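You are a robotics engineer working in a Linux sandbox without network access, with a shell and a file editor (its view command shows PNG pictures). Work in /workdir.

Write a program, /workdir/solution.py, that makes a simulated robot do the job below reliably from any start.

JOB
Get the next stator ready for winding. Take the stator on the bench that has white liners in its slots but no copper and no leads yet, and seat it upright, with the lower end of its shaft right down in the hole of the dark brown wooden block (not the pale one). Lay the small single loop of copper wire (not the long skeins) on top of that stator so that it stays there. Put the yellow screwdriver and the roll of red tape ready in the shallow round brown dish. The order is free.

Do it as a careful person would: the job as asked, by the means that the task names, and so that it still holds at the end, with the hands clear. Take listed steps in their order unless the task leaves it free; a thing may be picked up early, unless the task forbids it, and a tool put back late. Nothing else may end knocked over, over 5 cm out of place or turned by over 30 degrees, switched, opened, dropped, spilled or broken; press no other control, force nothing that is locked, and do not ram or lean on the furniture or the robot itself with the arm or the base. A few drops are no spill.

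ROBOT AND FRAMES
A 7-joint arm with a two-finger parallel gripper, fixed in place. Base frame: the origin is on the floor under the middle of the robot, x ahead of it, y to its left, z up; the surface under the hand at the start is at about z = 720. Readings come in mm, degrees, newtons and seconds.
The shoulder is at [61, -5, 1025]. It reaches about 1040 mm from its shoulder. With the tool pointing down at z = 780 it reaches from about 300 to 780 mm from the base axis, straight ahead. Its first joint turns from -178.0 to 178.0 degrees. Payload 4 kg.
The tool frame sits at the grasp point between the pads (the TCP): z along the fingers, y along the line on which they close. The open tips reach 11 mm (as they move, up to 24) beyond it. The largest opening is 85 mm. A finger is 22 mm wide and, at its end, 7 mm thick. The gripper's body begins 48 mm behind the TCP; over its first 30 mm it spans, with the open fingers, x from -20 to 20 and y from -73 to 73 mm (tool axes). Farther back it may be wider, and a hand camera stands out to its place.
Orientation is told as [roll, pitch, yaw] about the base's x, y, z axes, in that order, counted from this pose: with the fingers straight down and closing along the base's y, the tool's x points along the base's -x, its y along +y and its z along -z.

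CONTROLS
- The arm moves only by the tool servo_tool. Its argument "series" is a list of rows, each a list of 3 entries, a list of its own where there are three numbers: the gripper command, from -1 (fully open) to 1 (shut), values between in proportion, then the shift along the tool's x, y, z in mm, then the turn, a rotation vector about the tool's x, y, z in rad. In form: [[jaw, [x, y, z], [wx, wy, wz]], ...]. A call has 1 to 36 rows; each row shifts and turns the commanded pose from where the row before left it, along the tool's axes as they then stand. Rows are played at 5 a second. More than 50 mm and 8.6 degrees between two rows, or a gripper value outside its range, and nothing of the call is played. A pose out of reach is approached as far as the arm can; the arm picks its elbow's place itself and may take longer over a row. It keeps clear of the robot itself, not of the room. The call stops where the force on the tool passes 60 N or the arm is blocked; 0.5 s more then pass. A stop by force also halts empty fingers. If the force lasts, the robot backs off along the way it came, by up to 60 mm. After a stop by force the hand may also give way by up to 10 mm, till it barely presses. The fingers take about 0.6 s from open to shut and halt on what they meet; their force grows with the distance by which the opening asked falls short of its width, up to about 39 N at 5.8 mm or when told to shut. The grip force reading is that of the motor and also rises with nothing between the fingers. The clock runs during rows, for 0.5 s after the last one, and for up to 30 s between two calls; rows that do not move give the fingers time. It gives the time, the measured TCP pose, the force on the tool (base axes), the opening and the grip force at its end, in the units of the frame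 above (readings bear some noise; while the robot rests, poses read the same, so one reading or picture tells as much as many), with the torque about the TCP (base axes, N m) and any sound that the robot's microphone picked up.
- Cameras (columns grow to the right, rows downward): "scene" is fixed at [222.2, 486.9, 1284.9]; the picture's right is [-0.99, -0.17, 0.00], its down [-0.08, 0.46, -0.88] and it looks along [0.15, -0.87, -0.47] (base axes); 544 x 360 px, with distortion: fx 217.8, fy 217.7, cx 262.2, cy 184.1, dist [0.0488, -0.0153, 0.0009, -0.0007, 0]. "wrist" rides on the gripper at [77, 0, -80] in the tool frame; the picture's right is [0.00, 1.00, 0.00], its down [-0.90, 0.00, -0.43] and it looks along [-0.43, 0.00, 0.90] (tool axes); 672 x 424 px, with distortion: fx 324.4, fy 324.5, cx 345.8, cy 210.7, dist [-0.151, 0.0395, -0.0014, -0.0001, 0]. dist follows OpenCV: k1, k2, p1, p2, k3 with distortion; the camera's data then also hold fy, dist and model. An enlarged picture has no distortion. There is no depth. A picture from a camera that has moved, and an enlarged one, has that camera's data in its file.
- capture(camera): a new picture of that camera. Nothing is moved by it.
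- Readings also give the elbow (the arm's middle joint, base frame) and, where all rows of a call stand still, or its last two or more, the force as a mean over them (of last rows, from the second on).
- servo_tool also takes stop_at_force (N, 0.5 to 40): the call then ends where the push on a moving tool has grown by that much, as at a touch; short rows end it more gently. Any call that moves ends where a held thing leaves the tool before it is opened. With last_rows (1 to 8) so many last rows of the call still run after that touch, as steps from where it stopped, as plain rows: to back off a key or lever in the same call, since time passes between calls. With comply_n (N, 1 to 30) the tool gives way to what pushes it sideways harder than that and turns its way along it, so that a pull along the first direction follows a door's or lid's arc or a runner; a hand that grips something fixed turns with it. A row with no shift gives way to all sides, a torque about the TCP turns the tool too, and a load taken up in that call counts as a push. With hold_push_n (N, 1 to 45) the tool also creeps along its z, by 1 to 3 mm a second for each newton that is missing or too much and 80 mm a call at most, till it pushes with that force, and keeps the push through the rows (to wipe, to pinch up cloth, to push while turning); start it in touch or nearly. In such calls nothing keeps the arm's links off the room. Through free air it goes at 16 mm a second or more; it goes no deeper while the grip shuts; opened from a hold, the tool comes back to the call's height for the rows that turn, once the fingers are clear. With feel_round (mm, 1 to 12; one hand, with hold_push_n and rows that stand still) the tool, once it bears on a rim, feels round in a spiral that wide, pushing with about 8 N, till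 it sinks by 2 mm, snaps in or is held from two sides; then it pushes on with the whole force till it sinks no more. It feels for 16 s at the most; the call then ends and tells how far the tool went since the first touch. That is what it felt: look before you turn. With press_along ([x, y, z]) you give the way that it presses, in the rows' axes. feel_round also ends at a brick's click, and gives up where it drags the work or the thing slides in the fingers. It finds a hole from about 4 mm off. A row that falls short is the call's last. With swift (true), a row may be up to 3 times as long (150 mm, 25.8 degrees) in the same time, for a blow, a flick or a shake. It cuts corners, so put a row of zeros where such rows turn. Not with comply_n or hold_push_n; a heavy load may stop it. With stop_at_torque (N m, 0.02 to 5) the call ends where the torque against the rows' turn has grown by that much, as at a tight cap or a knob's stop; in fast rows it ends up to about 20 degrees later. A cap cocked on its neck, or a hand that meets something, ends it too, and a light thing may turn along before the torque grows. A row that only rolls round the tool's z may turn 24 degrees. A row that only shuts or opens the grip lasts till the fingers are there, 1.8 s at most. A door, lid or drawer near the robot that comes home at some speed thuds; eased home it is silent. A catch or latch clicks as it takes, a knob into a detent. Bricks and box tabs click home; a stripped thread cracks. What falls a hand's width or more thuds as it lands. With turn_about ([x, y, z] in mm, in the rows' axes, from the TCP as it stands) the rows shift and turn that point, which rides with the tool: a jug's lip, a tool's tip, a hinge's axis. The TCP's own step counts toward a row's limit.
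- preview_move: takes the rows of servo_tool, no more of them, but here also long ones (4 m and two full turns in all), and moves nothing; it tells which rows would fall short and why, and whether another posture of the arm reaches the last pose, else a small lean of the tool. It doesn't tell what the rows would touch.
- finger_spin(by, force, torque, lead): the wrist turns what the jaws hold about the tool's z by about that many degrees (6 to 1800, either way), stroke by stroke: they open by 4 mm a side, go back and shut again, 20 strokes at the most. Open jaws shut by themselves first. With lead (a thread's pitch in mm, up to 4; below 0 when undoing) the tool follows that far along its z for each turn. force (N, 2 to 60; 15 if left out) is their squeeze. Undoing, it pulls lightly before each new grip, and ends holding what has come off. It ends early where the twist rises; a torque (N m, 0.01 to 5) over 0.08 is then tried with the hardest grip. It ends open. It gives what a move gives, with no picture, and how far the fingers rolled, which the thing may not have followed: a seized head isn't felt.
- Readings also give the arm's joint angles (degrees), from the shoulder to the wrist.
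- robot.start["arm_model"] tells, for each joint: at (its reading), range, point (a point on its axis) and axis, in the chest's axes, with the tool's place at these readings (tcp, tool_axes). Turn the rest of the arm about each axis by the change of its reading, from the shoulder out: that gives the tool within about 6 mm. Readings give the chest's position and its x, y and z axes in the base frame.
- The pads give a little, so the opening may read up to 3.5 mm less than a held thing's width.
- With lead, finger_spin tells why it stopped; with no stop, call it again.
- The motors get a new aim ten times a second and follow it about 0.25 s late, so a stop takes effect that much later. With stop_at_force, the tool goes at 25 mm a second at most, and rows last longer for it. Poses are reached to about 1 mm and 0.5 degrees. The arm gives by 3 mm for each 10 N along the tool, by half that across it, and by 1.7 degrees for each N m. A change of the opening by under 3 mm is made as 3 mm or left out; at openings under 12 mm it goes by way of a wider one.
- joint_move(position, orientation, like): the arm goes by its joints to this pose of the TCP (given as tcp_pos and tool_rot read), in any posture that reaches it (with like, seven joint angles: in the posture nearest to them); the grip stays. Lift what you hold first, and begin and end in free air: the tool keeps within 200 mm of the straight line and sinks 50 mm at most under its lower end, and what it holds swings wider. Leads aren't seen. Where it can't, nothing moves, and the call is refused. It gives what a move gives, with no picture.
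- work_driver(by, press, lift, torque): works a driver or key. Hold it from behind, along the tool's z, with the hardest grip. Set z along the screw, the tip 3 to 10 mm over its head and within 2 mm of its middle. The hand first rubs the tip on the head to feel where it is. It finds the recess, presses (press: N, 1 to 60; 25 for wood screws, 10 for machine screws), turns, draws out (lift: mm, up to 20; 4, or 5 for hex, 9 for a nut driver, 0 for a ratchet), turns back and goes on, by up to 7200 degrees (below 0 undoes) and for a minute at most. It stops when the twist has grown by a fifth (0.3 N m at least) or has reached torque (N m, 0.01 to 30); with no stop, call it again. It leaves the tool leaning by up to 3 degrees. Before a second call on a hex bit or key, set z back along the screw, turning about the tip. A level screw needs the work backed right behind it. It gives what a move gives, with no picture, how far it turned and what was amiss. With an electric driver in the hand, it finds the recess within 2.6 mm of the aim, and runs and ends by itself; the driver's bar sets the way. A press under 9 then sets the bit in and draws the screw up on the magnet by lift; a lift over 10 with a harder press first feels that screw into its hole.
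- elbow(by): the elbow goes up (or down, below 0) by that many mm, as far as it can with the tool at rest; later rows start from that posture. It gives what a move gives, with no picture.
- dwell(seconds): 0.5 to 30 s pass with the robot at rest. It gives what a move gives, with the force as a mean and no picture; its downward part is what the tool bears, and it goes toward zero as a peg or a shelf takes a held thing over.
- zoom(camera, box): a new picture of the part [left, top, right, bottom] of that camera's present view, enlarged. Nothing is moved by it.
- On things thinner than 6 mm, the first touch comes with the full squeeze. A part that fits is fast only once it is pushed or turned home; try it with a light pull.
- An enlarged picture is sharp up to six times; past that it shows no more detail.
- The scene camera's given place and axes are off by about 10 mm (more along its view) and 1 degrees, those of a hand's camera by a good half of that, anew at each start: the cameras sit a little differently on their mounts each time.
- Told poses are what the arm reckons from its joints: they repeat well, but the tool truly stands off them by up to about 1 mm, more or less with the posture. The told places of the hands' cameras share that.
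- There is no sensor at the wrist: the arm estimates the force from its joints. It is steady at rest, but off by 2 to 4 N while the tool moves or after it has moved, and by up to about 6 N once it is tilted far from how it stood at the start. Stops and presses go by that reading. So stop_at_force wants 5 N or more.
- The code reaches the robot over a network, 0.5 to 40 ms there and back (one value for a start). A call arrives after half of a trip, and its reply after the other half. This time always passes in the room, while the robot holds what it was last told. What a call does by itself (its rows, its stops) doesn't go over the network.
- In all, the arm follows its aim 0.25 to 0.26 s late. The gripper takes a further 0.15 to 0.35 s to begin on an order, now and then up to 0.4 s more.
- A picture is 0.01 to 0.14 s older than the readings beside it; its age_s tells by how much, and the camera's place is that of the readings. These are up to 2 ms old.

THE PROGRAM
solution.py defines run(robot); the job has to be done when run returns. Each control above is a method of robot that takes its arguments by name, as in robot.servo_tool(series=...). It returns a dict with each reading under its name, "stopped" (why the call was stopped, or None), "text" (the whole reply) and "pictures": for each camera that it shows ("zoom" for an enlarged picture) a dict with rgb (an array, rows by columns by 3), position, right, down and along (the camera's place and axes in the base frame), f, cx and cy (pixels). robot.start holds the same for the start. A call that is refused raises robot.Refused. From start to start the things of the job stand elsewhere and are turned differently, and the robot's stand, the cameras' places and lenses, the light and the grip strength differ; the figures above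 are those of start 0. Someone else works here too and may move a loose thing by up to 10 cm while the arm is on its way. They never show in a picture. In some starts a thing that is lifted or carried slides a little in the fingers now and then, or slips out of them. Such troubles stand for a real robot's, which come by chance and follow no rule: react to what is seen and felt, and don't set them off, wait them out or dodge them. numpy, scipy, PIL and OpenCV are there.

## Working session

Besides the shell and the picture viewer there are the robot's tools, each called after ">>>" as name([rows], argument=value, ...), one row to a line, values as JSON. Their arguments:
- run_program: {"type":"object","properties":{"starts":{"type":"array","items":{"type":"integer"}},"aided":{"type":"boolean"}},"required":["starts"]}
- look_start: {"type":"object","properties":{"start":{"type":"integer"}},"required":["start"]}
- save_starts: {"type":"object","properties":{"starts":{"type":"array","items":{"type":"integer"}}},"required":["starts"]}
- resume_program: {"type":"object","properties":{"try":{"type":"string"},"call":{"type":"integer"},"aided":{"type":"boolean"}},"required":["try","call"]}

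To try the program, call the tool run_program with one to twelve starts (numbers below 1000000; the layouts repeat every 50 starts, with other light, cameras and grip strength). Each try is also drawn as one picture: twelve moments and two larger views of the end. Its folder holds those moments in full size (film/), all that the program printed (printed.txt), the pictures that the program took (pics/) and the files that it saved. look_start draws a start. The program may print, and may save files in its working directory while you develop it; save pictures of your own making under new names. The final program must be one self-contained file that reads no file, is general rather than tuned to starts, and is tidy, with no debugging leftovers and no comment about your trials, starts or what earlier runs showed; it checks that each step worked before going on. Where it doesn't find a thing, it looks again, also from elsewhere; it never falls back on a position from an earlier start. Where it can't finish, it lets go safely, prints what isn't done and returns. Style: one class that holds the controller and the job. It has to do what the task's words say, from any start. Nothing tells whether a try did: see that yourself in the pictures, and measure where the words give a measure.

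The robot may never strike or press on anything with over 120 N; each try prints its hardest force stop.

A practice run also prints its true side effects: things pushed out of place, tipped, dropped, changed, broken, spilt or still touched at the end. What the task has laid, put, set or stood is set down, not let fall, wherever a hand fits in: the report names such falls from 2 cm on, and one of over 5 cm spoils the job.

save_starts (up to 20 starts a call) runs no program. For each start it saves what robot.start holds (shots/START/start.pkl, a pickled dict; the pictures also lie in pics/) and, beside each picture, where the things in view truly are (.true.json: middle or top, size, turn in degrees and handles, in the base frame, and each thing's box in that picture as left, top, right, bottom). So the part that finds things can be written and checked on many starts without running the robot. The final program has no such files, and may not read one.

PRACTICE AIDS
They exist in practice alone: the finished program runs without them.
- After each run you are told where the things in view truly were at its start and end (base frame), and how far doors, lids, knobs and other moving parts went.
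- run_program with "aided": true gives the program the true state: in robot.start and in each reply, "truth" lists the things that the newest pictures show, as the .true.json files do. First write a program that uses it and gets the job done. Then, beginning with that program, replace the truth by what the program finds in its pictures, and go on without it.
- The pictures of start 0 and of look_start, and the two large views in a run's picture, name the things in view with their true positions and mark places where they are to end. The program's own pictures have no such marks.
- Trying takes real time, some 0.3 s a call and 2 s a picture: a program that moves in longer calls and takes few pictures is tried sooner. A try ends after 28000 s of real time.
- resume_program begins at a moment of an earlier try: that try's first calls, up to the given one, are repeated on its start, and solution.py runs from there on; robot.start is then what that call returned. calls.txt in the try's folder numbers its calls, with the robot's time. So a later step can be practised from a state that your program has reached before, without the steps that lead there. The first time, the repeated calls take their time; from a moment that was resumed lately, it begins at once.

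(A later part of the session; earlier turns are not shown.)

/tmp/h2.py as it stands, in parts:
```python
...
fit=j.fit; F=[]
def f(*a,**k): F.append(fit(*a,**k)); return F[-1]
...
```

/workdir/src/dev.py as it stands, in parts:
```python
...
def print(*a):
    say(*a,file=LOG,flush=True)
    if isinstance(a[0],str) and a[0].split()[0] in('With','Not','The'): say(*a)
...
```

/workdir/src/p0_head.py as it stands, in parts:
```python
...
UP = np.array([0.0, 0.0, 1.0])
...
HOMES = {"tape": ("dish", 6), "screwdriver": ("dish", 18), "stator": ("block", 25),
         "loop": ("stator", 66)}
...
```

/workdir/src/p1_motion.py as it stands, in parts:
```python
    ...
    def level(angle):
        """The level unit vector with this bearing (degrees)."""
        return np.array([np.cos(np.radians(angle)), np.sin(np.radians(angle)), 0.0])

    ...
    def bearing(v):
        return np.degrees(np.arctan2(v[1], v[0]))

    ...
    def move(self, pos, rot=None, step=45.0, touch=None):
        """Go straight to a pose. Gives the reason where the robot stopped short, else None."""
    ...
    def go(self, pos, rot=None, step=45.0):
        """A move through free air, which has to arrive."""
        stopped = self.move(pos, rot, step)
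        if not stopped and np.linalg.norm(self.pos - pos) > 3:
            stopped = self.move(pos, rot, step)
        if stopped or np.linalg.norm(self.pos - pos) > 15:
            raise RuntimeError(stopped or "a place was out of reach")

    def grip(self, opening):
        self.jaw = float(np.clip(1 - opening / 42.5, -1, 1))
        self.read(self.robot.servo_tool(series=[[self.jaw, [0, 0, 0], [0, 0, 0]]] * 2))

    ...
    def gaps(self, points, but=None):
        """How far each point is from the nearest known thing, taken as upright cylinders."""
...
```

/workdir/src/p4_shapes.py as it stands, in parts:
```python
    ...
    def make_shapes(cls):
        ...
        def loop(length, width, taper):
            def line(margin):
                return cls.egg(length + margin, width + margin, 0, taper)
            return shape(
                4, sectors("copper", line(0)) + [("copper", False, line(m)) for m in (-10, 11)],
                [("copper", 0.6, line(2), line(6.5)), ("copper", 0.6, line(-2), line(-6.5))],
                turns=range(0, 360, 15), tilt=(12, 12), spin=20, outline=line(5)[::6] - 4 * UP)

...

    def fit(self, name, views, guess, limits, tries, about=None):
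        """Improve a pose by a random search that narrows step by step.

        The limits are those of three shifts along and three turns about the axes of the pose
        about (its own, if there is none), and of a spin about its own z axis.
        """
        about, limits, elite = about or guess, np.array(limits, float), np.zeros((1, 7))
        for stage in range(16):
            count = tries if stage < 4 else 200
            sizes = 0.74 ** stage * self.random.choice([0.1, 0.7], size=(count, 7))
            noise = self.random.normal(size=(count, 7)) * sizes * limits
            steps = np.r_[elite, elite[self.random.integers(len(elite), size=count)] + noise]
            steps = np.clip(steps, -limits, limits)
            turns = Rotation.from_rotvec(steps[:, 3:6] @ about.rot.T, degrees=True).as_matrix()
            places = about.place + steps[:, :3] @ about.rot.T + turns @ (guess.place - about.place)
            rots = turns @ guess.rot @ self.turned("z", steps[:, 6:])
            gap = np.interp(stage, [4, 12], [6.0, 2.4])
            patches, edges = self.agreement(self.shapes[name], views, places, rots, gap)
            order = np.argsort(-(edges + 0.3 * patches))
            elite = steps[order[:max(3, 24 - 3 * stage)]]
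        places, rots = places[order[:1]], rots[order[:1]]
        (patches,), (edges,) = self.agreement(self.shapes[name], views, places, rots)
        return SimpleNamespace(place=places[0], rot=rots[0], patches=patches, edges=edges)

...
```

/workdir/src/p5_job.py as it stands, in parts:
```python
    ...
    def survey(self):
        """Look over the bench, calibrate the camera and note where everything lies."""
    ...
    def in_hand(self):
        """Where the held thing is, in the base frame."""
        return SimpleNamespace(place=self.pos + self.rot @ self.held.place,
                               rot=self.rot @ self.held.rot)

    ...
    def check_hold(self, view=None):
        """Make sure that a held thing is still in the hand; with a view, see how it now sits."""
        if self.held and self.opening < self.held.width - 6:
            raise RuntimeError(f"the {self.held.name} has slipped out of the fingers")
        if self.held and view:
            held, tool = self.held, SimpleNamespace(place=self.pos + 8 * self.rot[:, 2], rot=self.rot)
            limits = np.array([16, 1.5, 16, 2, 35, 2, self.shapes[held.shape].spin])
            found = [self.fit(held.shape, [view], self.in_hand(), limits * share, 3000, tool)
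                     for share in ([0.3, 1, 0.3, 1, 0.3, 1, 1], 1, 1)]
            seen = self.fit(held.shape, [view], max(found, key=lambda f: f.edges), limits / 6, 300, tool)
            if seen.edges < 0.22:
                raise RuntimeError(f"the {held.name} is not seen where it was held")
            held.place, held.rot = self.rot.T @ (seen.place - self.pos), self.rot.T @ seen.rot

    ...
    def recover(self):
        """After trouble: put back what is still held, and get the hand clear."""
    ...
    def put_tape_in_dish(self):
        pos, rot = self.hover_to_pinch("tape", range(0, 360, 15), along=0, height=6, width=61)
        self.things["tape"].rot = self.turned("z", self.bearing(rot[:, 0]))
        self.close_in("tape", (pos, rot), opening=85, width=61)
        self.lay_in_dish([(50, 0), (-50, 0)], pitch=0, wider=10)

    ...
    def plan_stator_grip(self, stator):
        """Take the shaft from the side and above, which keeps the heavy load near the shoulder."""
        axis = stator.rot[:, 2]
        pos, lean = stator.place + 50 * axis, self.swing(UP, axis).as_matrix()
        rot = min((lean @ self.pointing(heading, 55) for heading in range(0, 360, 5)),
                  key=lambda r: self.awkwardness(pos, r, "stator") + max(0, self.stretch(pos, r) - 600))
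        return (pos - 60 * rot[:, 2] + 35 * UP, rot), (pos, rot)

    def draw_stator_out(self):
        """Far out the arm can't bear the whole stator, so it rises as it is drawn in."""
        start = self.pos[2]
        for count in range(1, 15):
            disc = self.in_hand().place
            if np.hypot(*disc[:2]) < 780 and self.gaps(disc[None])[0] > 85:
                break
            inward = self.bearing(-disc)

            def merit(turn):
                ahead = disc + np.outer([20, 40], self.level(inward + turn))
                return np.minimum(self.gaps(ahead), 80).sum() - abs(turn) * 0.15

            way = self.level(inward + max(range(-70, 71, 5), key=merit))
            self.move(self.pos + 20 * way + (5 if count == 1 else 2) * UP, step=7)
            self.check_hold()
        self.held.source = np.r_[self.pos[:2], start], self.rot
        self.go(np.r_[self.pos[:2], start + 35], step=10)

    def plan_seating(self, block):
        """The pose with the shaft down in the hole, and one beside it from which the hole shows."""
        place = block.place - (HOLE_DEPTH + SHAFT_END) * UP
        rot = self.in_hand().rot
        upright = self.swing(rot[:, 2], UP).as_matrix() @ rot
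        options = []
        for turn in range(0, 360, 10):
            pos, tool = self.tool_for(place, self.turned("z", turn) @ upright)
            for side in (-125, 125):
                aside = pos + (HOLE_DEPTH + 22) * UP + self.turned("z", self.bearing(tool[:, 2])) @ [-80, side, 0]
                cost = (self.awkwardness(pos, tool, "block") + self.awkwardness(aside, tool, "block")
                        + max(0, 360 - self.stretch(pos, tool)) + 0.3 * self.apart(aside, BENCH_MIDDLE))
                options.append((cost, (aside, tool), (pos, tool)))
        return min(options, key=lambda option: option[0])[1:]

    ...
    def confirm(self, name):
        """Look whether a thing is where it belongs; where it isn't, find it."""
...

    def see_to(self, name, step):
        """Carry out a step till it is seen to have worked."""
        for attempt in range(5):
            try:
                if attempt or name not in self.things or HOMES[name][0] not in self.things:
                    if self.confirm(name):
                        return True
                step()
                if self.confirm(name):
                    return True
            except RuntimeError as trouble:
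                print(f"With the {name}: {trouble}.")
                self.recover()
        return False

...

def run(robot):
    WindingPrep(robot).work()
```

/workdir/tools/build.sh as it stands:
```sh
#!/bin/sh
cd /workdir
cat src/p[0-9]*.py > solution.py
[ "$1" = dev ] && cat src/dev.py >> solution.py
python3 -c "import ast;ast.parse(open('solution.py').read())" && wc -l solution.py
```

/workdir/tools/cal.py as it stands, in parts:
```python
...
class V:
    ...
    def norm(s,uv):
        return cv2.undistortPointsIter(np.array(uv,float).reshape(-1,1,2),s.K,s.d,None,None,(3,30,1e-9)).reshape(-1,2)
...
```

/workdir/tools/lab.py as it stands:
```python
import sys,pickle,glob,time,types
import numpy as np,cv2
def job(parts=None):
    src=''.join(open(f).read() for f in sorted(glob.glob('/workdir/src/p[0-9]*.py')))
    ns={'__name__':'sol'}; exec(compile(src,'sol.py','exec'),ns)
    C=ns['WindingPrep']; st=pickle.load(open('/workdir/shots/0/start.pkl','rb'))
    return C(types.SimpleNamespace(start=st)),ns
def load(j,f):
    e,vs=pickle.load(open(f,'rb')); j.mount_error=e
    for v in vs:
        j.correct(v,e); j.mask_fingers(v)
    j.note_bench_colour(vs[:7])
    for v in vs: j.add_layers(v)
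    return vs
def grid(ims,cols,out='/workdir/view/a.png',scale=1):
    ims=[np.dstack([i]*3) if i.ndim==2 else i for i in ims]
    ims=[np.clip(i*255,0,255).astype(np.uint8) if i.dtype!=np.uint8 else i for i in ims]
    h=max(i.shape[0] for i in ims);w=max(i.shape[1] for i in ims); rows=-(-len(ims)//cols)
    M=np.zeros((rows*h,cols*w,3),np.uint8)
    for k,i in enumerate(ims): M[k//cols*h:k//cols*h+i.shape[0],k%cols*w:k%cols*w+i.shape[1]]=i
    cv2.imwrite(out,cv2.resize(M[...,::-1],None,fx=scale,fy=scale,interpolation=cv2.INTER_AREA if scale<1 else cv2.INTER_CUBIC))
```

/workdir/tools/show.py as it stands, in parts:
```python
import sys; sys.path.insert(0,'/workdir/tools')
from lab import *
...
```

```bash
cd /workdir; python3 - <<'E'
import sys; sys.path.insert(0,'/workdir/tools'); from sub import *
sub('p5_job.py','''            found = [self.fit(held.shape, [view], self.in_hand(), limits * share, 3000, tool)
                     for share in ([0.3, 1, 0.3, 1, 0.3, 1, 1], 1, 1)]
''','''            found = [self.fit(held.shape, [view], self.in_hand(), limits, 2500, tool) for _ in range(2)]
''','stator.place + 50 * axis','stator.place + 46 * axis')
E
for n in tape screwdriver loop; do python3 /tmp/h2.py $n '01[34]'| sed 's/  */ /g'; done
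```

```text
013_start1 8 | [0.6 1.4 1.7] tilt 1.9/0 e0.72 0.72 0.73 p0.87 moved [ 1.1 0. -1.2] [-1.9 0.4 2.3] 0.5s
013_start1 9 | [1.2 2.3 1.8] tilt 36.7/42 e0.75 0.75 0.77 p0.84 moved [3.2 0.7 5. ] [ 1.5 -36.9 -1. ] 0.5s
014_start0 11 | [-1.4 -0.2 -0.5] tilt 3.0/0 e0.66 0.67 0.68 p0.68 moved [-1.7 -0.2 0.4] [-0.5 -3. -0.4] 0.4s
014_start2 8 | [0.3 0.5 1. ] tilt 1.4/0 e0.63 0.65 0.67 p0.77 moved [ 0.3 0.5 -0.4] [-0.1 -1.4 -2.3] 0.5s
014_start3 8 | [ 0.9 -1.2 -1.7] tilt 3.3/0 e0.73 0.72 0.73 p0.91 moved [-1.2 0.8 2.1] [-0.6 -2.9 1.6] 0.4s
014_start4 8 | [ 0.4 -1.4 -0.2] tilt 3.7/1 e0.73 0.73 0.72 p0.90 moved [ 0.4 -0.5 -1.3] [-0.1 -4.1 -0.7] 0.4s
014_start5 8 | [ 0.3 -0.1 1.4] tilt 1.1/0 e0.73 0.72 0.73 p0.85 moved [ 0.2 0.5 -1.3] [-1. -0.7 -0.8] 0.5s
014_start6 8 | [1.2 2.5 3.1] tilt 1.3/0 e0.72 0.72 0.73 p0.85 moved [ 2.6 0.4 -3. ] [ 1.3 -0.7 1.2] 0.5s
013_start1 15 | [-2.7 -0.9 -3.1] tilt 2.0/31 e0.46 0.45 0.45 p0.55 moved [ 5. -0.2 -0.1] [ 1.8 -7.5 1.1] 0.5s
014_start0 14 | [ 1.2 1.3 -5.9] tilt 2.5/31 e0.54 0.53 0.55 p0.66 moved [-0.8 -0.7 2.7] [-1.6 -6. 0.1] 0.5s
014_start2 11 | [ 1.3 -1.4 -5.1] tilt 1.7/14 e0.53 0.52 0.54 p0.65 moved [ 1.2 -0.2 1.1] [ 0.6 -6.4 0.2] 0.5s
014_start3 11 | [-3. -2.9 -2.7] tilt 0.4/46 e0.48 0.50 0.53 p0.75 moved [ 5.1 0.4 -1.5] [-0.6 -7.7 0.2] 0.5s
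014_start4 11 | [ -1. -2.1 -11.1] tilt 5.7/31 e0.50 0.50 0.53 p0.84 moved [0.3 1.1 1.9] [ 0.1 -13.5 0.8] 0.5s
014_start5 11 | [-2.3 -2. 0.9] tilt 3.6/31 e0.47 0.46 0.51 p0.76 moved [ 4.5 -0.8 -2.8] [ 0.3 -4.3 0.3] 0.5s
014_start6 11 | [ 0.1 4. -2.4] tilt 2.5/31 e0.62 0.63 0.63 p0.78 moved [5.2 0.3 0.1] [ 1.8 -6.2 0.4] 0.5s
013_start1 23 | [0.2 1.4 2. ] tilt 1.7/None e0.59 0.59 0.61 p0.83 moved [ 1.4 1.3 -0.4] [-1.7 0.4 -2.4] 0.6s
013_start1 24 | [0.4 1.4 2. ] tilt 0.3/None e0.64 0.67 0.66 p0.84 moved [ 0.4 -0.4 -0.4] [ 1.2 -0.7 -0.2] 0.7s
013_start1 26 | [0.3 1.1 2. ] tilt 1.0/None e0.65 0.66 0.65 p0.88 moved [-0.8 -0.1 0.1] [0.9 0.8 0.4] 0.7s
014_start0 22 | [0.6 1.1 0.1] tilt 0.3/None e0.62 0.64 0.65 p0.84 moved [0.3 0.3 1.8] [-0.3 -0.1 -2.7] 0.6s
014_start0 23 | [0.2 1.1 4.3] tilt 3.8/None e0.62 0.61 0.65 p0.79 moved [ 1.5 0.4 -4. ] [-1.5 3.2 1.1] 0.6s
014_start2 19 | [-1.1 1. 6.9] tilt 2.8/None e0.60 0.58 0.62 p0.84 moved [ 3.4 0.7 -4.8] [ 0.9 2.6 -2. ] 0.6s
014_start2 20 | [-1.3 2.1 7.3] tilt 2.9/None e0.48 0.51 0.59 p0.78 moved [ 1.2 -0.2 -0.9] [ 0.2 -0. 2.1] 0.6s
014_start3 28 | [1.1 1.8 1. ] tilt 1.2/None e0.58 0.60 0.65 p0.81 moved [1. 1.3 0.9] [-1.1 -0.5 -1.8] 0.7s
014_start3 29 | [0.6 2.6 1.9] tilt 2.8/None e0.59 0.60 0.63 p0.82 moved [ 1.7 0.3 -1.3] [-1.7 -1.4 0.1] 0.7s
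014_start4 19 | [-2.1 1.5 8.1] tilt 5.1/None e0.57 0.58 0.65 p0.80 moved [ 4.2 0.4 -6.3] [-0.9 4.9 -2.4] 0.7s
014_start4 20 | [-2.2 1.7 6.9] tilt 3.6/None e0.58 0.53 0.59 p0.78 moved [ 0.6 -0.1 0.8] [ 0.5 -1.3 0.1] 0.7s
014_start5 19 | [0.1 1.5 2.2] tilt 1.4/None e0.59 0.60 0.64 p0.81 moved [ 1.1 -0.3 -0.8] [ 1. 0.7 -2.3] 0.7s
014_start5 20 | [0.3 0.3 3.1] tilt 2.2/None e0.67 0.67 0.66 p0.84 moved [ 0.3 1.1 -0.9] [-0.5 1.1 0.1] 0.6s
014_start6 37 | [1.5 2.2 1.2] tilt 1.0/None e0.56 0.59 0.64 p0.83 moved [1. 0.9 0.2] [-0.6 -1. -3. ] 0.6s
014_start6 38 | [0.6 1. 2.3] tilt 0.7/None e0.59 0.62 0.62 p0.81 moved [ 0.7 -0.4 -0.9] [0.5 1.5 0.4] 0.6s
014_start6 40 | [-0.2 1.6 4.9] tilt 3.3/None e0.58 0.59 0.59 p0.78 moved [ 0.4 -0.1 -2.8] [-1. 2.5 -0.6] 0.6s
```

```bash
cd /workdir; python3 - <<'E'
import sys; sys.path.insert(0,'/workdir/tools'); from sub import *
sub('p4_shapes.py','''    def fit(self, name, views, guess, limits, tries, about=None):''','''    def fit(self, name, views, guess, limits, tries, about=None, doubt=0.0):''',
'''        about (its own, if there is none), and of a spin about its own z axis.
''','''        about (its own, if there is none), and of a spin about its own z axis. Doubt is the
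        cost of each millimetre, or two degrees, that the pose is changed by.
''',
'''            order = np.argsort(-(edges + 0.3 * patches))
''','''            change = np.linalg.norm(steps * [1, 1, 1, 0.5, 0.5, 0.5, 0], axis=1)
            order = np.argsort(doubt * change - edges - 0.3 * patches)
''')
sub('p5_job.py','''            found = [self.fit(held.shape, [view], self.in_hand(), limits, 2500, tool) for _ in range(2)]
            seen = self.fit(held.shape, [view], max(found, key=lambda f: f.edges), limits / 6, 300, tool)
''','''            found = [self.fit(held.shape, [view], self.in_hand(), limits, 2500, tool, 0.006) for _ in range(3)]
            seen = max(found, key=lambda thing: thing.edges)
''')
E
for n in tape screwdriver loop stator; do python3 /tmp/h2.py $n '01[34]'| sed 's/  */ /g' | cut -c1-120; done
```

```text
013_start1 8 | [0.5 2. 1.9] tilt 0.8/0 e0.73 0.72 0.73 p0.87 moved [ 1.3 0. -1.2] [-0.1 0.6 2. ] 0.6s
013_start1 9 | [1.8 4.5 3. ] tilt 28.2/42 e0.75 0.74 0.75 p0.83 moved [3.7 0.7 3.5] [ 1. -30.2 -1.7] 0.7s
014_start0 11 | [0.8 0.3 1.8] tilt 1.7/0 e0.67 0.67 0.67 p0.68 moved [ 0.5 -0.3 -2.1] [-1.8 -1.6 0.4] 0.6s
014_start2 8 | [0.2 1.1 1.6] tilt 1.6/0 e0.65 0.64 0.65 p0.77 moved [ 0.9 0.3 -1.1] [-0.3 -1.5 -0.5] 0.6s
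014_start3 8 | [0.7 2. 0.5] tilt 1.5/0 e0.73 0.73 0.73 p0.91 moved [ 1. 0.6 -0.5] [-0.4 -1.5 -0.3] 0.6s
014_start4 8 | [ 0.1 -0. 1.1] tilt 0.9/1 e0.73 0.73 0.73 p0.90 moved [ 0.7 -0.3 -2.1] [ 0.3 -1.5 -0.1] 0.6s
014_start5 8 | [0.2 0.5 1.9] tilt 0.4/0 e0.73 0.72 0.73 p0.85 moved [ 0.5 0.3 -1.5] [-0.2 -0.9 -0.4] 0.6s
014_start6 8 | [0.5 2.2 2.4] tilt 1.7/0 e0.72 0.72 0.72 p0.86 moved [ 2.1 -0. -2.6] [ 1.2 -0.4 1.4] 0.6s
013_start1 15 | [-2.6 -1.2 -2.9] tilt 1.6/31 e0.43 0.39 0.45 p0.56 moved [ 5.1 -0.4 -0.3] [-1.5 -7.6 0.7] 0.6s
014_start0 14 | [ 1. 0.9 -3.7] tilt 3.3/31 e0.52 0.53 0.53 p0.68 moved [-0. -0.8 1. ] [ 0.7 -5.1 0.3] 0.6s
014_start2 11 | [ 1.2 -1.2 -4.2] tilt 2.6/14 e0.53 0.53 0.53 p0.62 moved [ 1.2 -0.5 0.6] [ 1.9 -6.1 0.3] 0.6s
014_start3 11 | [-0.8 -1.4 -2.1] tilt 3.4/46 e0.49 0.49 0.49 p0.75 moved [ 2.5 -0.2 -0.7] [-1.8 -4.8 0.6] 0.6s
014_start4 11 | [ -1.2 -2. -10.5] tilt 5.2/31 e0.50 0.50 0.51 p0.84 moved [0.2 1. 1.7] [ -1.4 -12.9 0.3] 0.6s
014_start5 11 | [-2.3 -1.9 0.5] tilt 3.3/31 e0.42 0.42 0.46 p0.81 moved [ 4.5 -0.7 -2.9] [-1.9 -5.3 0.1] 0.7s
014_start6 11 | [ 1. 0.5 -7.4] tilt 2.2/31 e0.63 0.62 0.62 p0.77 moved [3.1 0.2 2. ] [ 1.8 -5.9 0.6] 0.6s
013_start1 23 | [0.2 1.3 2. ] tilt 0.9/None e0.58 0.59 0.56 p0.85 moved [ 1.8 1.2 -0.4] [-1.6 1.1 -1.6] 0.8s
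013_start1 24 | [-0.5 1.7 2.9] tilt 1.1/None e0.67 0.67 0.65 p0.83 moved [ 0.3 -0.4 -0.8] [ 0.5 -1.1 -0.4] 0.9s
013_start1 26 | [-0.1 1.3 3. ] tilt 1.5/None e0.65 0.65 0.65 p0.88 moved [-0.7 -0.4 0.5] [-0.2 -0.1 0.8] 0.9s
014_start0 22 | [0.3 1. 1.7] tilt 1.9/None e0.63 0.59 0.65 p0.83 moved [0.7 0.2 0.2] [ 1.9 -0.2 -1.4] 0.8s
014_start0 23 | [0.3 1. 2.2] tilt 0.3/None e0.62 0.58 0.64 p0.77 moved [ 1. 0.4 -0.3] [-1.5 0.6 0. ] 0.9s
014_start2 19 | [-1.3 0.7 5.8] tilt 2.8/None e0.53 0.53 0.57 p0.83 moved [ 3.6 0.4 -3.7] [-1.2 2.4 0.1] 0.9s
014_start2 20 | [0.9 0.8 4.5] tilt 2.4/None e0.47 0.57 0.55 p0.81 moved [ 0.6 -0.1 -2.2] [-0.4 1.7 -0. ] 0.9s
014_start3 28 | [0.8 1.7 0.3] tilt 2.4/None e0.58 0.60 0.60 p0.85 moved [1.3 1.3 0.7] [-0.9 -0.1 -0.4] 0.9s
014_start3 29 | [0.9 2.4 1.3] tilt 0.3/None e0.60 0.60 0.60 p0.82 moved [ 1. 0.3 -0.3] [-0.4 -0.2 -0.5] 0.9s
014_start4 19 | [-0.7 1.9 5.6] tilt 4.3/None e0.53 0.52 0.50 p0.87 moved [ 3.4 0.4 -3.8] [ 1.2 3.2 -0.5] 0.9s
014_start4 20 | [-1.7 1.6 6.7] tilt 3.7/None e0.57 0.52 0.58 p0.78 moved [ 1. 0. -1.5] [-0.6 0.7 -1.7] 0.9s
014_start5 19 | [0.6 1.2 0.6] tilt 0.4/None e0.56 0.57 0.53 p0.87 moved [ 0.7 -0.4 0.5] [ 0.5 -0.6 -1.1] 0.9s
014_start5 20 | [0.2 0.1 2. ] tilt 0.8/None e0.67 0.67 0.68 p0.82 moved [ 0.6 1. -1.2] [-1.2 1.1 -1.2] 0.8s
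014_start6 37 | [1.3 2.1 0.5] tilt 0.3/None e0.54 0.57 0.57 p0.83 moved [ 1.7 0.9 -0.1] [ 1.1 0.3 -1.3] 0.9s
014_start6 38 | [-0.2 1.4 3.2] tilt 2.2/None e0.59 0.60 0.61 p0.82 moved [ 0.8 -0.4 -1.5] [ 0.9 0.8 -1.3] 0.9s
014_start6 40 | [-0.6 1.8 3.2] tilt 2.1/None e0.57 0.58 0.58 p0.79 moved [-0. -0.1 -0.2] [ 0.4 -0.4 -0.1] 0.8s
013_start1 19 | [0. 0. 1.1] tilt 6.7/7 e0.54 0.54 0.54 p0.87 moved [-2.7 -0. 12.2] [-4.3 6.8 3.1] 1.6s
013_start1 20 | [-0.4 -0.6 1.7] tilt 5.7/6 e0.36 0.37 0.36 p0.87 moved [-3.9 0.2 -0.9] [ 0.2 -2.9 0.1] 1.6s
014_start0 18 | [-0. -0.6 1.5] tilt 1.4/1 e0.48 0.48 0.48 p0.87 moved [1.2 0.1 0.8] [-1.7 1. 1.1] 1.7s
014_start0 19 | [-0.2 -0.7 1.7] tilt 1.0/1 e0.35 0.35 0.35 p0.87 moved [ 0. 0.2 -0.3] [ 0.1 -0.3 -0.2] 1.5s
014_start2 15 | [ 0.4 -0.5 2.2] tilt 0.1/0 e0.46 0.46 0.46 p0.87 moved [-10.4 0.8 8.9] [-4.1 -0.2 3.2] 1.5s
014_start2 16 | [ 0.9 -1.1 1.5] tilt 19.4/19 e0.40 0.40 0.40 p0.87 moved [-0.7 -0.1 0.5] [-0.1 -0.3 -0.6] 1.5s
014_start3 15 | [1.3 0.5 0.9] tilt 2.5/2 e0.46 0.46 0.46 p0.87 moved [1.7 0.7 1.5] [-0.7 1.9 0.4] 1.8s
014_start3 16 | [ 1.1 -0.5 0.9] tilt 26.7/27 e0.51 0.52 0.51 p0.87 moved [-0.1 0. -0.8] [ 0.1 -0.6 -0.5] 2.0s
014_start3 17 | [ 1.6 -0.7 1.5] tilt 21.4/22 e0.37 0.37 0.37 p0.85 moved [-4.3 -0.2 -8.4] [ 1.2 -14.7 -0.2] 1.7s
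014_start3 24 | [1.4 0.5 1.4] tilt 9.8/10 e0.49 0.49 0.49 p0.87 moved [5.3 0.5 6.2] [-6.5 9.7 5.1] 1.7s
014_start3 25 | [1.7 0.7 1.1] tilt 0.8/1 e0.38 0.38 0.38 p0.87 moved [ 0. 0.4 -0. ] [-0.1 0.4 0. ] 1.6s
014_start4 15 | [-1.4 0.5 2.1] tilt 3.2/4 e0.46 0.46 0.46 p0.87 moved [-1.2 -0.4 5.3] [ 3.4 3.7 -2.5] 1.5s
014_start4 16 | [-1. -0.1 2.5] tilt 1.0/1 e0.32 0.32 0.32 p0.87 moved [-3.2 0. 2.6] [ 0. 0.8 -0.2] 1.7s
014_start5 15 | [-0.1 0.2 1.7] tilt 1.9/2 e0.48 0.48 0.48 p0.87 moved [ 1. -0.1 1.5] [-0.4 1.5 0.5] 1.8s
014_start5 16 | [-0.1 -0.7 1.9] tilt 1.3/1 e0.34 0.34 0.34 p0.87 moved [-0.2 0.6 -0. ] [-0. 0.2 -0.2] 1.8s
014_start6 15 | [-0. 0.3 1.2] tilt 1.5/1 e0.44 0.44 0.44 p0.87 moved [ 1.2 -0.2 1.7] [-0.2 1. 0.2] 1.7s
014_start6 16 | [-0.5 -0.4 0.5] tilt 32.4/33 e0.49 0.49 0.49 p0.87 moved [-0.7 -0.4 -0.5] [-0.2 -1.4 -0.4] 1.9s
014_start6 17 | [-0.4 -0.7 0.9] tilt 21.5/22 e0.36 0.36 0.36 p0.87 moved [-4.5 0.5 -9.3] [ 2.1 -15. -0.3] 1.9s
014_start6 24 | [-0.1 0.2 0.5] tilt 1.4/1 e0.43 0.43 0.43 p0.87 moved [ 1.9 -0.2 2.2] [-1.5 1.4 1.3] 1.7s
014_start6 25 | [-0. -0.6 0.9] tilt 30.6/31 e0.50 0.50 0.50 p0.87 moved [-0.9 0.1 -0.7] [-0.1 -1.4 -0.5] 1.8s
014_start6 26 | [-0.3 -0.2 0.8] tilt 21.4/21 e0.46 0.45 0.46 p0.87 moved [-1.3 -0.4 -1.7] [ 0.6 -3.1 -0.5] 1.9s
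014_start6 33 | [ 0.2 -0.2 1. ] tilt 3.2/3 e0.44 0.44 0.44 p0.87 moved [ 2.3 -0.7 3.5] [-3.9 2.9 3.1] 1.8s
014_start6 34 | [0.3 0.1 0.3] tilt 26.1/26 e0.50 0.50 0.50 p0.87 moved [-0.3 -0.1 -0.3] [-0. -0.5 -0. ] 1.8s
```

```bash
cd /workdir; python3 - <<'E'
import sys; sys.path.insert(0,'/workdir/tools'); from sub import *
cut('p5_job.py','    def draw_stator_out(self):','    def plan_seating(','''    def draw_stator_out(self):
        """Far out the arm can't bear the whole stator, so it rises as it is drawn in.

        The disc is steered between its neighbours; it may pass between the spool's flanges.
        """
        def room(points):
            return np.minimum(self.gaps(points, but="spool"), self.gaps(points) + 20).min()

        start = self.pos[2]
        for count in range(16):
            disc = self.in_hand().place
            if np.hypot(*disc[:2]) < 780 and self.gaps(disc[None])[0] > 85:
                break
            ways = {turn: self.level(self.bearing(-disc) + turn) for turn in range(-75, 76, 3)}
            turn = max(ways, key=lambda t: min(room(disc + np.outer([20, 40, 60], ways[t])), 90) - abs(t) / 8)
            self.move(self.pos + 20 * ways[turn] + (2 if count else 5) * UP, step=7)
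            self.check_hold()
        self.held.source = np.r_[self.pos[:2], start], self.rot
        self.go(np.r_[self.pos[:2], start + 35], step=10)

''')
sub('p4_shapes.py','''outline=line(5)[::6] - 4 * UP)''','''outline=line(5)[::6] - 4 * UP,
                bulk=[(0, 4, 38)])''')
sub('p5_job.py','[(50, 0), (-50, 0)]','[(48, 0), (-48, 0)]')
E
cat > /tmp/d.py <<'E'
import sys; sys.path.insert(0,'tools')
from lab import *
j,ns=job(); S=types.SimpleNamespace; I=np.eye(3)
j.things={'spool':S(place=np.array([886,153,812.]),rot=I),'wound stator':S(place=np.array([817.5,-74,765.]),rot=I),'loop':S(place=np.array([714,-34,724.]),rot=I),'block':S(place=np.array([430,80,765.]),rot=I)}
j.pos=np.array([905.,39,759]); j.held=S(place=np.zeros(3),rot=I); j.check_hold=lambda:0; j.go=lambda *a,**k:0
def mv(p,step): j.pos=p; print(p.round(),'spool %.0f wound %.0f'%(np.hypot(p[0]-887,p[1]-153),np.hypot(p[0]-815,p[1]+72)))
j.move=mv; j.draw_stator_out()
E
python3 /tmp/d.py
```

```text
[885.  41. 764.] spool 112 wound 133
[865.  43. 766.] spool 112 wound 126
[846.  47. 768.] spool 114 wound 123
[826.  53. 770.] spool 117 wound 125
[808.  60. 772.] spool 122 wound 132
[790.  68. 774.] spool 129 wound 143
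[773.  80. 776.] spool 135 wound 157
[755.  88. 778.] spool 147 wound 171
```

```bash
cd /workdir; python3 - <<'E'
import sys; sys.path.insert(0,'/workdir/tools'); from sub import *
cut('p5_job.py','    def see_to(self','def run(robot)','''    def see_to(self, name, step, look_first):
        """Carry out a step till it is seen to have worked."""
        for attempt in range(5):
            try:
                if (look_first or attempt) and self.confirm(name):
                    return True
                step()
                if self.confirm(name):
                    return True
            except (RuntimeError, self.robot.Refused) as trouble:
                print(f"With the {name}: {trouble}.")
                self.recover()
        return False

    def work(self):
        """Do the four steps, then look at each result once more and mend what has changed."""
        steps = {"tape": self.put_tape_in_dish, "screwdriver": self.put_screwdriver_in_dish,
                 "stator": self.seat_stator, "loop": self.lay_loop}
        done = dict.fromkeys(steps, False)
        try:
            self.survey()
            for name, step in steps.items():
                unseen = name not in self.things or HOMES[name][0] not in self.things
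                done[name] = self.see_to(name, step, look_first=unseen)
            for name, step in steps.items():
                done[name] = self.see_to(name, step, look_first=True)
        except (RuntimeError, self.robot.Refused) as trouble:
            print(f"The work was broken off: {trouble}.")
            self.grip(85)
        undone = [name for name in steps if not done[name]]
        print("Not in place: " + ", ".join(undone) + "." if undone else "The job is done.")


''')
E
tools/build.sh dev
```

```text
1023 solution.py
```

>>> run_program(starts=[6,7,8,9,10,11,12,13], aided=true)

```text
start 6: the program ran to its end; ended at 245 s after 124 calls; force stops 0; side effects: none; picture: runs/015_start6/film.png
truly, at the start (base frame, mm): taped screwdriver middle [706.0, -68.0, 729.0], turned 21.0 degrees; ceiling fan cover middle [331.0, -61.0, 740.0], turned -35.0 degrees; insulating tape middle [402.0, -509.0, 729.0], turned 69.0 degrees; lined stator middle [909.0, 133.0, 776.0], turned -81.0 degrees; dark varnishing stand bore top [430.0, 180.0, 744.0], turned -90.0 degrees; small copper coil middle [714.0, 66.0, 723.0]
truly, at the end (base frame, mm): taped screwdriver middle [299.0, -58.0, 752.0], turned -150.0 degrees; ceiling fan cover middle [331.0, -61.0, 740.0], turned -35.0 degrees; insulating tape middle [331.0, -106.0, 736.0], turned 83.0 degrees; lined stator middle [430.0, 180.0, 802.0], turned 10.0 degrees; dark varnishing stand bore top [430.0, 180.0, 744.0], turned -90.0 degrees; small copper coil middle [432.0, 184.0, 791.0]; stator bearing middle [430.0, 180.0, 799.0], turned to -0.0 degrees (shut 0.0, open 360.0); dark varnishing stand middle [430.0, 180.0, 742.0], turned -90.0 degrees; tool drawer middle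 [410.0, -1.0, 586.0], slid to 0.0 (shut 0.0, open 320.0); woven sack middle [757.0, 7.0, 721.0], its own corners [[538.0, 296.0, 721.0], [558.0, -280.0, 722.0], [982.0, -298.0, 721.0], [995.0, 316.0, 721.0]], 100% lying open; stator lead middle [827.0, 37.0, 825.0]; flowered oilcloth middle [761.0, -7.0, 720.0], its own corners [[549.0, 285.0, 720.0], [566.0, -307.0, 720.0], [978.0, -313.0, 720.0], [985.0, 294.0, 720.0]], 100% lying open
truly, parts that move: pliers handle turns from 0 (shut) to 32 (open) degrees: -0 at the start, -0 to -0 on the way, 0 at the end; stator bearing turns from 0 (shut) to 360 (open) degrees: 0 at the start, -0.1 to 0 on the way, -0 at the end; tape drawer slides from 0 (shut) to 320 (open) mm: 0 at the start, 0 to 0 on the way, 0 at the end; parts drawer slides from 0 (shut) to 320 (open) mm: 0 at the start, 0 to 0 on the way, 0 at the end; tool drawer slides from 0 (shut) to 320 (open) mm: 0 at the start, 0 to 0 on the way, 0 at the end; vice screw turns from 0 (shut) to 5040 (open) degrees: 0.1 at the start, 0.1 to 0.1 on the way, 0.1 at the end
The job is done.

start 7: the program ran to its end; ended at 225 s after 113 calls; force stops 0; side effects: none; picture: runs/015_start7/film.png
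truly, at the start (base frame, mm): taped screwdriver middle [706.0, -168.0, 729.0], turned 21.0 degrees; ceiling fan cover middle [312.0, -223.0, 740.0], turned -127.0 degrees; insulating tape middle [439.0, -572.0, 729.0], turned 21.0 degrees; lined stator middle [909.0, 33.0, 776.0], turned -81.0 degrees; dark varnishing stand bore top [430.0, 80.0, 744.0], turned -90.0 degrees; small copper coil middle [714.0, -34.0, 723.0]
truly, at the end (base frame, mm): taped screwdriver middle [340.0, -229.0, 751.0], turned 12.0 degrees; ceiling fan cover middle [312.0, -223.0, 740.0], turned -127.0 degrees; insulating tape middle [325.0, -178.0, 736.0], turned 22.0 degrees; lined stator middle [431.0, 80.0, 802.0], turned 10.0 degrees; dark varnishing stand bore top [430.0, 80.0, 744.0], turned -90.0 degrees; small copper coil middle [432.0, 82.0, 794.0]; stator bearing middle [431.0, 80.0, 799.0], turned to 0.2 degrees (shut 0.0, open 360.0); dark varnishing stand middle [430.0, 80.0, 742.0], turned -90.0 degrees; tool drawer middle [410.0, -101.0, 586.0], slid to 0.0 (shut 0.0, open 320.0); stator lead middle [816.0, -33.0, 810.0]; stator lead middle [821.0, -28.0, 806.0]; woven sack middle [757.0, -93.0, 721.0], its own corners [[540.0, 195.0, 721.0], [558.0, -380.0, 722.0], [982.0, -398.0, 721.0], [995.0, 216.0, 721.0]], 100% lying open; flowered oilcloth middle [762.0, -107.0, 720.0], its own corners [[550.0, 185.0, 720.0], [566.0, -407.0, 720.0], [978.0, -413.0, 720.0], [985.0, 194.0, 720.0]], 100% lying open
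truly, parts that move: pliers handle turns from 0 (shut) to 32 (open) degrees: -0 at the start, -0 to -0 on the way, -0 at the end; stator bearing turns from 0 (shut) to 360 (open) degrees: 0 at the start, 0 to 0.2 on the way, 0.2 at the end; tape drawer slides from 0 (shut) to 320 (open) mm: 0 at the start, 0 to 0 on the way, 0 at the end; parts drawer slides from 0 (shut) to 320 (open) mm: 0 at the start, 0 to 0 on the way, 0 at the end; tool drawer slides from 0 (shut) to 320 (open) mm: 0 at the start, 0 to 0 on the way, 0 at the end; vice screw turns from 0 (shut) to 5040 (open) degrees: 0.1 at the start, 0.1 to 0.1 on the way, 0.1 at the end
The job is done.

start 8: the program ran to its end; ended at 227 s after 116 calls; force stops 0; side effects: none; picture: runs/015_start8/film.png
truly, at the start (base frame, mm): taped screwdriver middle [706.0, -118.0, 729.0], turned 21.0 degrees; ceiling fan cover middle [297.0, -99.0, 740.0], turned 75.0 degrees; insulating tape middle [465.0, -393.0, 729.0], turned -81.0 degrees; lined stator middle [909.0, 83.0, 776.0], turned -81.0 degrees; dark varnishing stand bore top [430.0, 130.0, 744.0], turned -90.0 degrees; small copper coil middle [714.0, 16.0, 723.0]; pliers handle middle [756.0, -171.0, 730.0], turned to -0.0 degrees (shut 0.0, open 32.0); pliers middle [775.0, -186.0, 730.0], turned 38.0 degrees; flowered oilcloth middle [761.0, -57.0, 720.0], its own corners [[549.0, 236.0, 720.0], [566.0, -357.0, 720.0], [978.0, -363.0, 720.0], [985.0, 244.0, 720.0]], 100% lying open; woven sack middle [757.0, -43.0, 721.0], its own corners [[537.0, 246.0, 721.0], [558.0, -331.0, 722.0], [982.0, -348.0, 721.0], [995.0, 266.0, 721.0]], 100% lying open; stator lead middle [827.0, -13.0, 825.0]; dark varnishing stand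 middle [430.0, 130.0, 742.0], turned -90.0 degrees; half-wound stator middle [820.0, -18.0, 778.0], turned -91.0 degrees; stator lead middle [831.0, 14.0, 810.0]; stator lead middle [837.0, 19.0, 808.0]; pipe drift middle [842.0, -169.0, 729.0], turned -9.0 degrees
truly, at the end (base frame, mm): taped screwdriver middle [270.0, -108.0, 751.0], turned -137.0 degrees; ceiling fan cover middle [297.0, -99.0, 740.0], turned 75.0 degrees; insulating tape middle [310.0, -143.0, 736.0], turned -53.0 degrees; lined stator middle [431.0, 131.0, 802.0], turned 10.0 degrees; small copper coil middle [433.0, 133.0, 794.0]; stator bearing middle [431.0, 131.0, 799.0], turned to 0.0 degrees (shut 0.0, open 360.0); dark varnishing stand middle [430.0, 130.0, 742.0], turned -90.0 degrees; tool drawer middle [410.0, -51.0, 586.0], slid to 0.0 (shut 0.0, open 320.0); woven sack middle [757.0, -43.0, 721.0], its own corners [[538.0, 246.0, 721.0], [558.0, -330.0, 722.0], [982.0, -348.0, 721.0], [995.0, 266.0, 721.0]], 100% lying open; flowered oilcloth middle [762.0, -57.0, 720.0], its own corners [[549.0, 236.0, 720.0], [566.0, -357.0, 720.0], [978.0, -363.0, 720.0], [985.0, 244.0, 720.0]], 100% lying open
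truly, parts that move: pliers handle turns from 0 (shut) to 32 (open) degrees: -0 at the start, -0 to -0 on the way, 0 at the end; stator bearing turns from 0 (shut) to 360 (open) degrees: 0 at the start, 0 to 0 on the way, 0 at the end; tape drawer slides from 0 (shut) to 320 (open) mm: 0 at the start, 0 to 0 on the way, 0 at the end; tool drawer slides from 0 (shut) to 320 (open) mm: 0 at the start, 0 to 0 on the way, 0 at the end; vice screw turns from 0 (shut) to 5040 (open) degrees: 0.1 at the start, 0.1 to 0.1 on the way, 0.1 at the end; blower impeller turns from 0 (shut) to 360 (open) degrees: 0 at the start, 0 to 0 on the way, 0 at the end
The job is done.

start 9: the program ran to its end; ended at 230 s after 119 calls; force stops 0; side effects: none; picture: runs/015_start9/film.png
truly, at the start (base frame, mm): taped screwdriver middle [706.0, -168.0, 729.0], turned 21.0 degrees; ceiling fan cover middle [300.0, -269.0, 740.0], turned -13.0 degrees; insulating tape middle [565.0, -547.0, 729.0], turned 46.0 degrees; lined stator middle [909.0, 33.0, 776.0], turned -81.0 degrees; dark varnishing stand bore top [430.0, 80.0, 744.0], turned -90.0 degrees; small copper coil middle [714.0, -34.0, 723.0]
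truly, at the end (base frame, mm): taped screwdriver middle [300.0, -240.0, 752.0], turned 64.0 degrees; ceiling fan cover middle [300.0, -269.0, 740.0], turned -13.0 degrees; insulating tape middle [347.0, -270.0, 737.0], turned 74.0 degrees; lined stator middle [430.0, 80.0, 802.0], turned 7.0 degrees; dark varnishing stand bore top [430.0, 80.0, 744.0], turned -90.0 degrees; small copper coil middle [434.0, 80.0, 794.0]; stator bearing middle [430.0, 80.0, 799.0], turned to -0.3 degrees (shut 0.0, open 360.0); dark varnishing stand middle [430.0, 80.0, 742.0], turned -90.0 degrees; tool drawer middle [410.0, -101.0, 586.0], slid to 0.0 (shut 0.0, open 320.0); woven sack middle [757.0, -93.0, 721.0], its own corners [[540.0, 196.0, 721.0], [558.0, -380.0, 722.0], [982.0, -398.0, 721.0], [995.0, 216.0, 721.0]], 100% lying open; flowered oilcloth middle [762.0, -107.0, 720.0], its own corners [[550.0, 186.0, 720.0], [566.0, -407.0, 720.0], [978.0, -413.0, 720.0], [985.0, 194.0, 720.0]], 100% lying open
truly, parts that move: pliers handle turns from 0 (shut) to 32 (open) degrees: -0 at the start, -0 to -0 on the way, 0 at the end; stator bearing turns from 0 (shut) to 360 (open) degrees: 0 at the start, -0.3 to 0.1 on the way, -0.3 at the end; tape drawer slides from 0 (shut) to 320 (open) mm: 0 at the start, 0 to 0 on the way, 0 at the end; tool drawer slides from 0 (shut) to 320 (open) mm: 0 at the start, 0 to 0 on the way, 0 at the end; vice screw turns from 0 (shut) to 5040 (open) degrees: 0.1 at the start, 0.1 to 0.1 on the way, 0.1 at the end
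The job is done.

start 10: the program ran to its end; ended at 309 s after 175 calls; force stops 0; side effects: none; picture: runs/015_start10/film.png
truly, at the start (base frame, mm): taped screwdriver middle [706.0, -168.0, 729.0], turned 21.0 degrees; ceiling fan cover middle [356.0, -192.0, 740.0], turned 116.0 degrees; insulating tape middle [265.0, -523.0, 729.0], turned 13.0 degrees; lined stator middle [909.0, 33.0, 776.0], turned -81.0 degrees; dark varnishing stand bore top [430.0, 80.0, 744.0], turned -90.0 degrees; small copper coil middle [714.0, -34.0, 723.0]
truly, at the end (base frame, mm): taped screwdriver middle [386.0, -195.0, 751.0], turned 30.0 degrees; ceiling fan cover middle [356.0, -192.0, 740.0], turned 116.0 degrees; insulating tape middle [365.0, -151.0, 733.0], turned 17.0 degrees; lined stator middle [431.0, 80.0, 802.0], turned 10.0 degrees; dark varnishing stand bore top [430.0, 80.0, 744.0], turned -90.0 degrees; small copper coil middle [433.0, 81.0, 794.0]; stator bearing middle [431.0, 80.0, 799.0], turned to 1.1 degrees (shut 0.0, open 360.0); dark varnishing stand middle [430.0, 80.0, 742.0], turned -90.0 degrees; tool drawer middle [410.0, -101.0, 586.0], slid to 0.0 (shut 0.0, open 320.0); woven sack middle [757.0, -94.0, 721.0], its own corners [[540.0, 195.0, 721.0], [558.0, -381.0, 722.0], [982.0, -398.0, 721.0], [995.0, 216.0, 721.0]], 100% lying open; flowered oilcloth middle [761.0, -107.0, 720.0], its own corners [[550.0, 185.0, 720.0], [566.0, -407.0, 720.0], [978.0, -413.0, 720.0], [985.0, 194.0, 720.0]], 100% lying open
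truly, parts that move: pliers handle turns from 0 (shut) to 32 (open) degrees: -0 at the start, -0 to -0 on the way, 0 at the end; stator bearing turns from 0 (shut) to 360 (open) degrees: 0 at the start, 0 to 1.2 on the way, 1.1 at the end; tape drawer slides from 0 (shut) to 320 (open) mm: 0 at the start, 0 to 0 on the way, 0 at the end; tool drawer slides from 0 (shut) to 320 (open) mm: 0 at the start, 0 to 0 on the way, 0 at the end; vice screw turns from 0 (shut) to 5040 (open) degrees: 0.1 at the start, 0.1 to 0.1 on the way, 0.1 at the end
With the stator: the block was not seen to lie still.
The job is done.

start 11: the program ran to its end; ended at 237 s after 124 calls; force stops 0; side effects: none; picture: runs/015_start11/film.png
truly, at the start (base frame, mm): taped screwdriver middle [706.0, -118.0, 729.0], turned 21.0 degrees; ceiling fan cover middle [315.0, -225.0, 740.0], turned -60.0 degrees; insulating tape middle [505.0, -465.0, 729.0], turned -101.0 degrees; lined stator middle [909.0, 83.0, 776.0], turned -81.0 degrees; dark varnishing stand bore top [430.0, 130.0, 744.0], turned -90.0 degrees; small copper coil middle [714.0, 16.0, 723.0]; dark varnishing stand middle [430.0, 130.0, 742.0], turned -90.0 degrees; stator lead middle [827.0, -13.0, 825.0]; stator lead middle [831.0, 14.0, 810.0]; stator lead middle [837.0, 19.0, 808.0]; woven sack middle [757.0, -43.0, 721.0], its own corners [[537.0, 246.0, 721.0], [558.0, -331.0, 722.0], [982.0, -348.0, 721.0], [995.0, 266.0, 721.0]], 100% lying open; flowered oilcloth middle [761.0, -57.0, 720.0], its own corners [[549.0, 236.0, 720.0], [566.0, -357.0, 720.0], [978.0, -363.0, 720.0], [985.0, 244.0, 720.0]], 100% lying open; half-wound stator middle [820.0, -18.0, 778.0], turned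 -91.0 degrees; pliers handle middle [756.0, -171.0, 730.0], turned to -0.0 degrees (shut 0.0, open 32.0)
truly, at the end (base frame, mm): taped screwdriver middle [344.0, -234.0, 751.0], turned 13.0 degrees; ceiling fan cover middle [315.0, -225.0, 740.0], turned -60.0 degrees; insulating tape middle [326.0, -184.0, 733.0], turned -99.0 degrees; lined stator middle [431.0, 131.0, 802.0], turned 10.0 degrees; dark varnishing stand bore top [430.0, 130.0, 744.0], turned -90.0 degrees; small copper coil middle [433.0, 132.0, 794.0]; stator bearing middle [431.0, 131.0, 799.0], turned to 0.7 degrees (shut 0.0, open 360.0); dark varnishing stand middle [430.0, 130.0, 742.0], turned -90.0 degrees; tool drawer middle [410.0, -51.0, 586.0], slid to 0.0 (shut 0.0, open 320.0); woven sack middle [757.0, -43.0, 721.0], its own corners [[540.0, 245.0, 721.0], [558.0, -330.0, 722.0], [982.0, -348.0, 721.0], [995.0, 265.0, 721.0]], 100% lying open; flowered oilcloth middle [761.0, -57.0, 720.0], its own corners [[550.0, 235.0, 720.0], [566.0, -357.0, 720.0], [978.0, -363.0, 720.0], [985.0, 243.0, 720.0]], 100% lying open; stator lead middle [838.0, 16.0, 808.0]
truly, parts that move: pliers handle turns from 0 (shut) to 32 (open) degrees: -0 at the start, -0 to -0 on the way, 0 at the end; stator bearing turns from 0 (shut) to 360 (open) degrees: 0 at the start, 0 to 0.7 on the way, 0.7 at the end; tape drawer slides from 0 (shut) to 320 (open) mm: 0 at the start, 0 to 0 on the way, 0 at the end; tool drawer slides from 0 (shut) to 320 (open) mm: 0 at the start, 0 to 0 on the way, 0 at the end; vice screw turns from 0 (shut) to 5040 (open) degrees: 0.1 at the start, 0.1 to 0.1 on the way, 0.1 at the end
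The job is done.

start 12: the program ran to its end; ended at 232 s after 117 calls; force stops 0; side effects: none; picture: runs/015_start12/film.png
truly, at the start (base frame, mm): taped screwdriver middle [706.0, -168.0, 729.0], turned 21.0 degrees; ceiling fan cover middle [331.0, -193.0, 740.0], turned -60.0 degrees; insulating tape middle [325.0, -388.0, 729.0], turned -160.0 degrees; lined stator middle [909.0, 34.0, 776.0], turned -81.0 degrees; dark varnishing stand bore top [430.0, 80.0, 744.0], turned -90.0 degrees; small copper coil middle [714.0, -33.0, 723.0]; dark varnishing stand middle [430.0, 80.0, 742.0], turned -90.0 degrees; stator lead middle [831.0, -35.0, 810.0]; stator lead middle [837.0, -31.0, 808.0]; blue wire spool middle [891.0, 155.0, 766.0], turned -86.0 degrees; woven sack middle [757.0, -93.0, 721.0], its own corners [[537.0, 196.0, 721.0], [558.0, -381.0, 722.0], [982.0, -398.0, 721.0], [995.0, 216.0, 721.0]], 100% lying open
truly, at the end (base frame, mm): taped screwdriver middle [359.0, -202.0, 751.0], turned 10.0 degrees; ceiling fan cover middle [331.0, -193.0, 740.0], turned -60.0 degrees; insulating tape middle [341.0, -152.0, 733.0], turned -162.0 degrees; lined stator middle [431.0, 80.0, 802.0], turned 10.0 degrees; dark varnishing stand bore top [430.0, 80.0, 744.0], turned -90.0 degrees; small copper coil middle [436.0, 82.0, 791.0]; stator bearing middle [431.0, 80.0, 799.0], turned to 0.2 degrees (shut 0.0, open 360.0); dark varnishing stand middle [430.0, 80.0, 742.0], turned -90.0 degrees; tool drawer middle [410.0, -101.0, 586.0], slid to 0.0 (shut 0.0, open 320.0); woven sack middle [757.0, -93.0, 721.0], its own corners [[539.0, 196.0, 721.0], [558.0, -380.0, 722.0], [982.0, -397.0, 721.0], [995.0, 215.0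, 721.0]], 100% lying open; stator lead middle [833.0, -36.0, 809.0]; flowered oilcloth middle [761.0, -107.0, 720.0], its own corners [[550.0, 186.0, 720.0], [566.0, -407.0, 720.0], [978.0, -413.0, 720.0], [985.0, 193.0, 720.0]], 100% lying open; stator lead middle [837.0, -32.0, 808.0]
truly, parts that move: pliers handle turns from 0 (shut) to 32 (open) degrees: -0 at the start, -0 to -0 on the way, 0 at the end; stator bearing turns from 0 (shut) to 360 (open) degrees: 0 at the start, -0.2 to 0.2 on the way, 0.2 at the end; tool drawer slides from 0 (shut) to 320 (open) mm: 0 at the start, 0 to 0 on the way, 0 at the end; vice screw turns from 0 (shut) to 5040 (open) degrees: 0.1 at the start, 0.1 to 0.1 on the way, 0.1 at the end
The job is done.

start 13: the program ran to its end; ended at 304 s after 165 calls; force stops 0; side effects: none; picture: runs/015_start13/film.png
truly, at the start (base frame, mm): taped screwdriver middle [706.0, -118.0, 729.0], turned 21.0 degrees; ceiling fan cover middle [322.0, -83.0, 740.0], turned -34.0 degrees; insulating tape middle [249.0, -290.0, 729.0], turned 147.0 degrees; lined stator middle [909.0, 83.0, 776.0], turned -81.0 degrees; dark varnishing stand bore top [430.0, 130.0, 744.0], turned -90.0 degrees; small copper coil middle [714.0, 16.0, 723.0]
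truly, at the end (base frame, mm): taped screwdriver middle [291.0, -80.0, 752.0], turned -150.0 degrees; ceiling fan cover middle [322.0, -83.0, 740.0], turned -34.0 degrees; insulating tape middle [322.0, -123.0, 733.0], turned 167.0 degrees; lined stator middle [430.0, 131.0, 802.0], turned 9.0 degrees; dark varnishing stand bore top [430.0, 130.0, 744.0], turned -90.0 degrees; small copper coil middle [434.0, 131.0, 791.0]; stator bearing middle [430.0, 131.0, 799.0], turned to -0.1 degrees (shut 0.0, open 360.0); dark varnishing stand middle [430.0, 130.0, 742.0], turned -90.0 degrees; tool drawer middle [410.0, -51.0, 586.0], slid to 0.0 (shut 0.0, open 320.0); woven sack middle [757.0, -43.0, 721.0], its own corners [[539.0, 246.0, 721.0], [558.0, -331.0, 722.0], [982.0, -348.0, 721.0], [995.0, 266.0, 721.0]], 100% lying open; stator lead middle [830.0, -14.0, 820.0]; flowered oilcloth middle [761.0, -57.0, 720.0], its own corners [[550.0, 236.0, 720.0], [566.0, -357.0, 720.0], [978.0, -363.0, 720.0], [985.0, 244.0, 720.0]], 100% lying open
truly, parts that move: pliers handle turns from 0 (shut) to 32 (open) degrees: -0 at the start, -0 to -0 on the way, 0 at the end; stator bearing turns from 0 (shut) to 360 (open) degrees: 0 at the start, -0.1 to 0 on the way, -0.1 at the end; tape drawer slides from 0 (shut) to 320 (open) mm: 0 at the start, 0 to 0 on the way, 0 at the end; tool drawer slides from 0 (shut) to 320 (open) mm: 0 at the start, 0 to 0 on the way, 0 at the end; vice screw turns from 0 (shut) to 5040 (open) degrees: 0.1 at the start, 0.1 to 0.1 on the way, 0.1 at the end
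With the screwdriver: stopped in row 4: the held thing left the tool; the commanded pose is now the measured one.
With the screwdriver: stopped in row 9: the held thing left the tool; the commanded pose is now the measured one.
The job is done.
```

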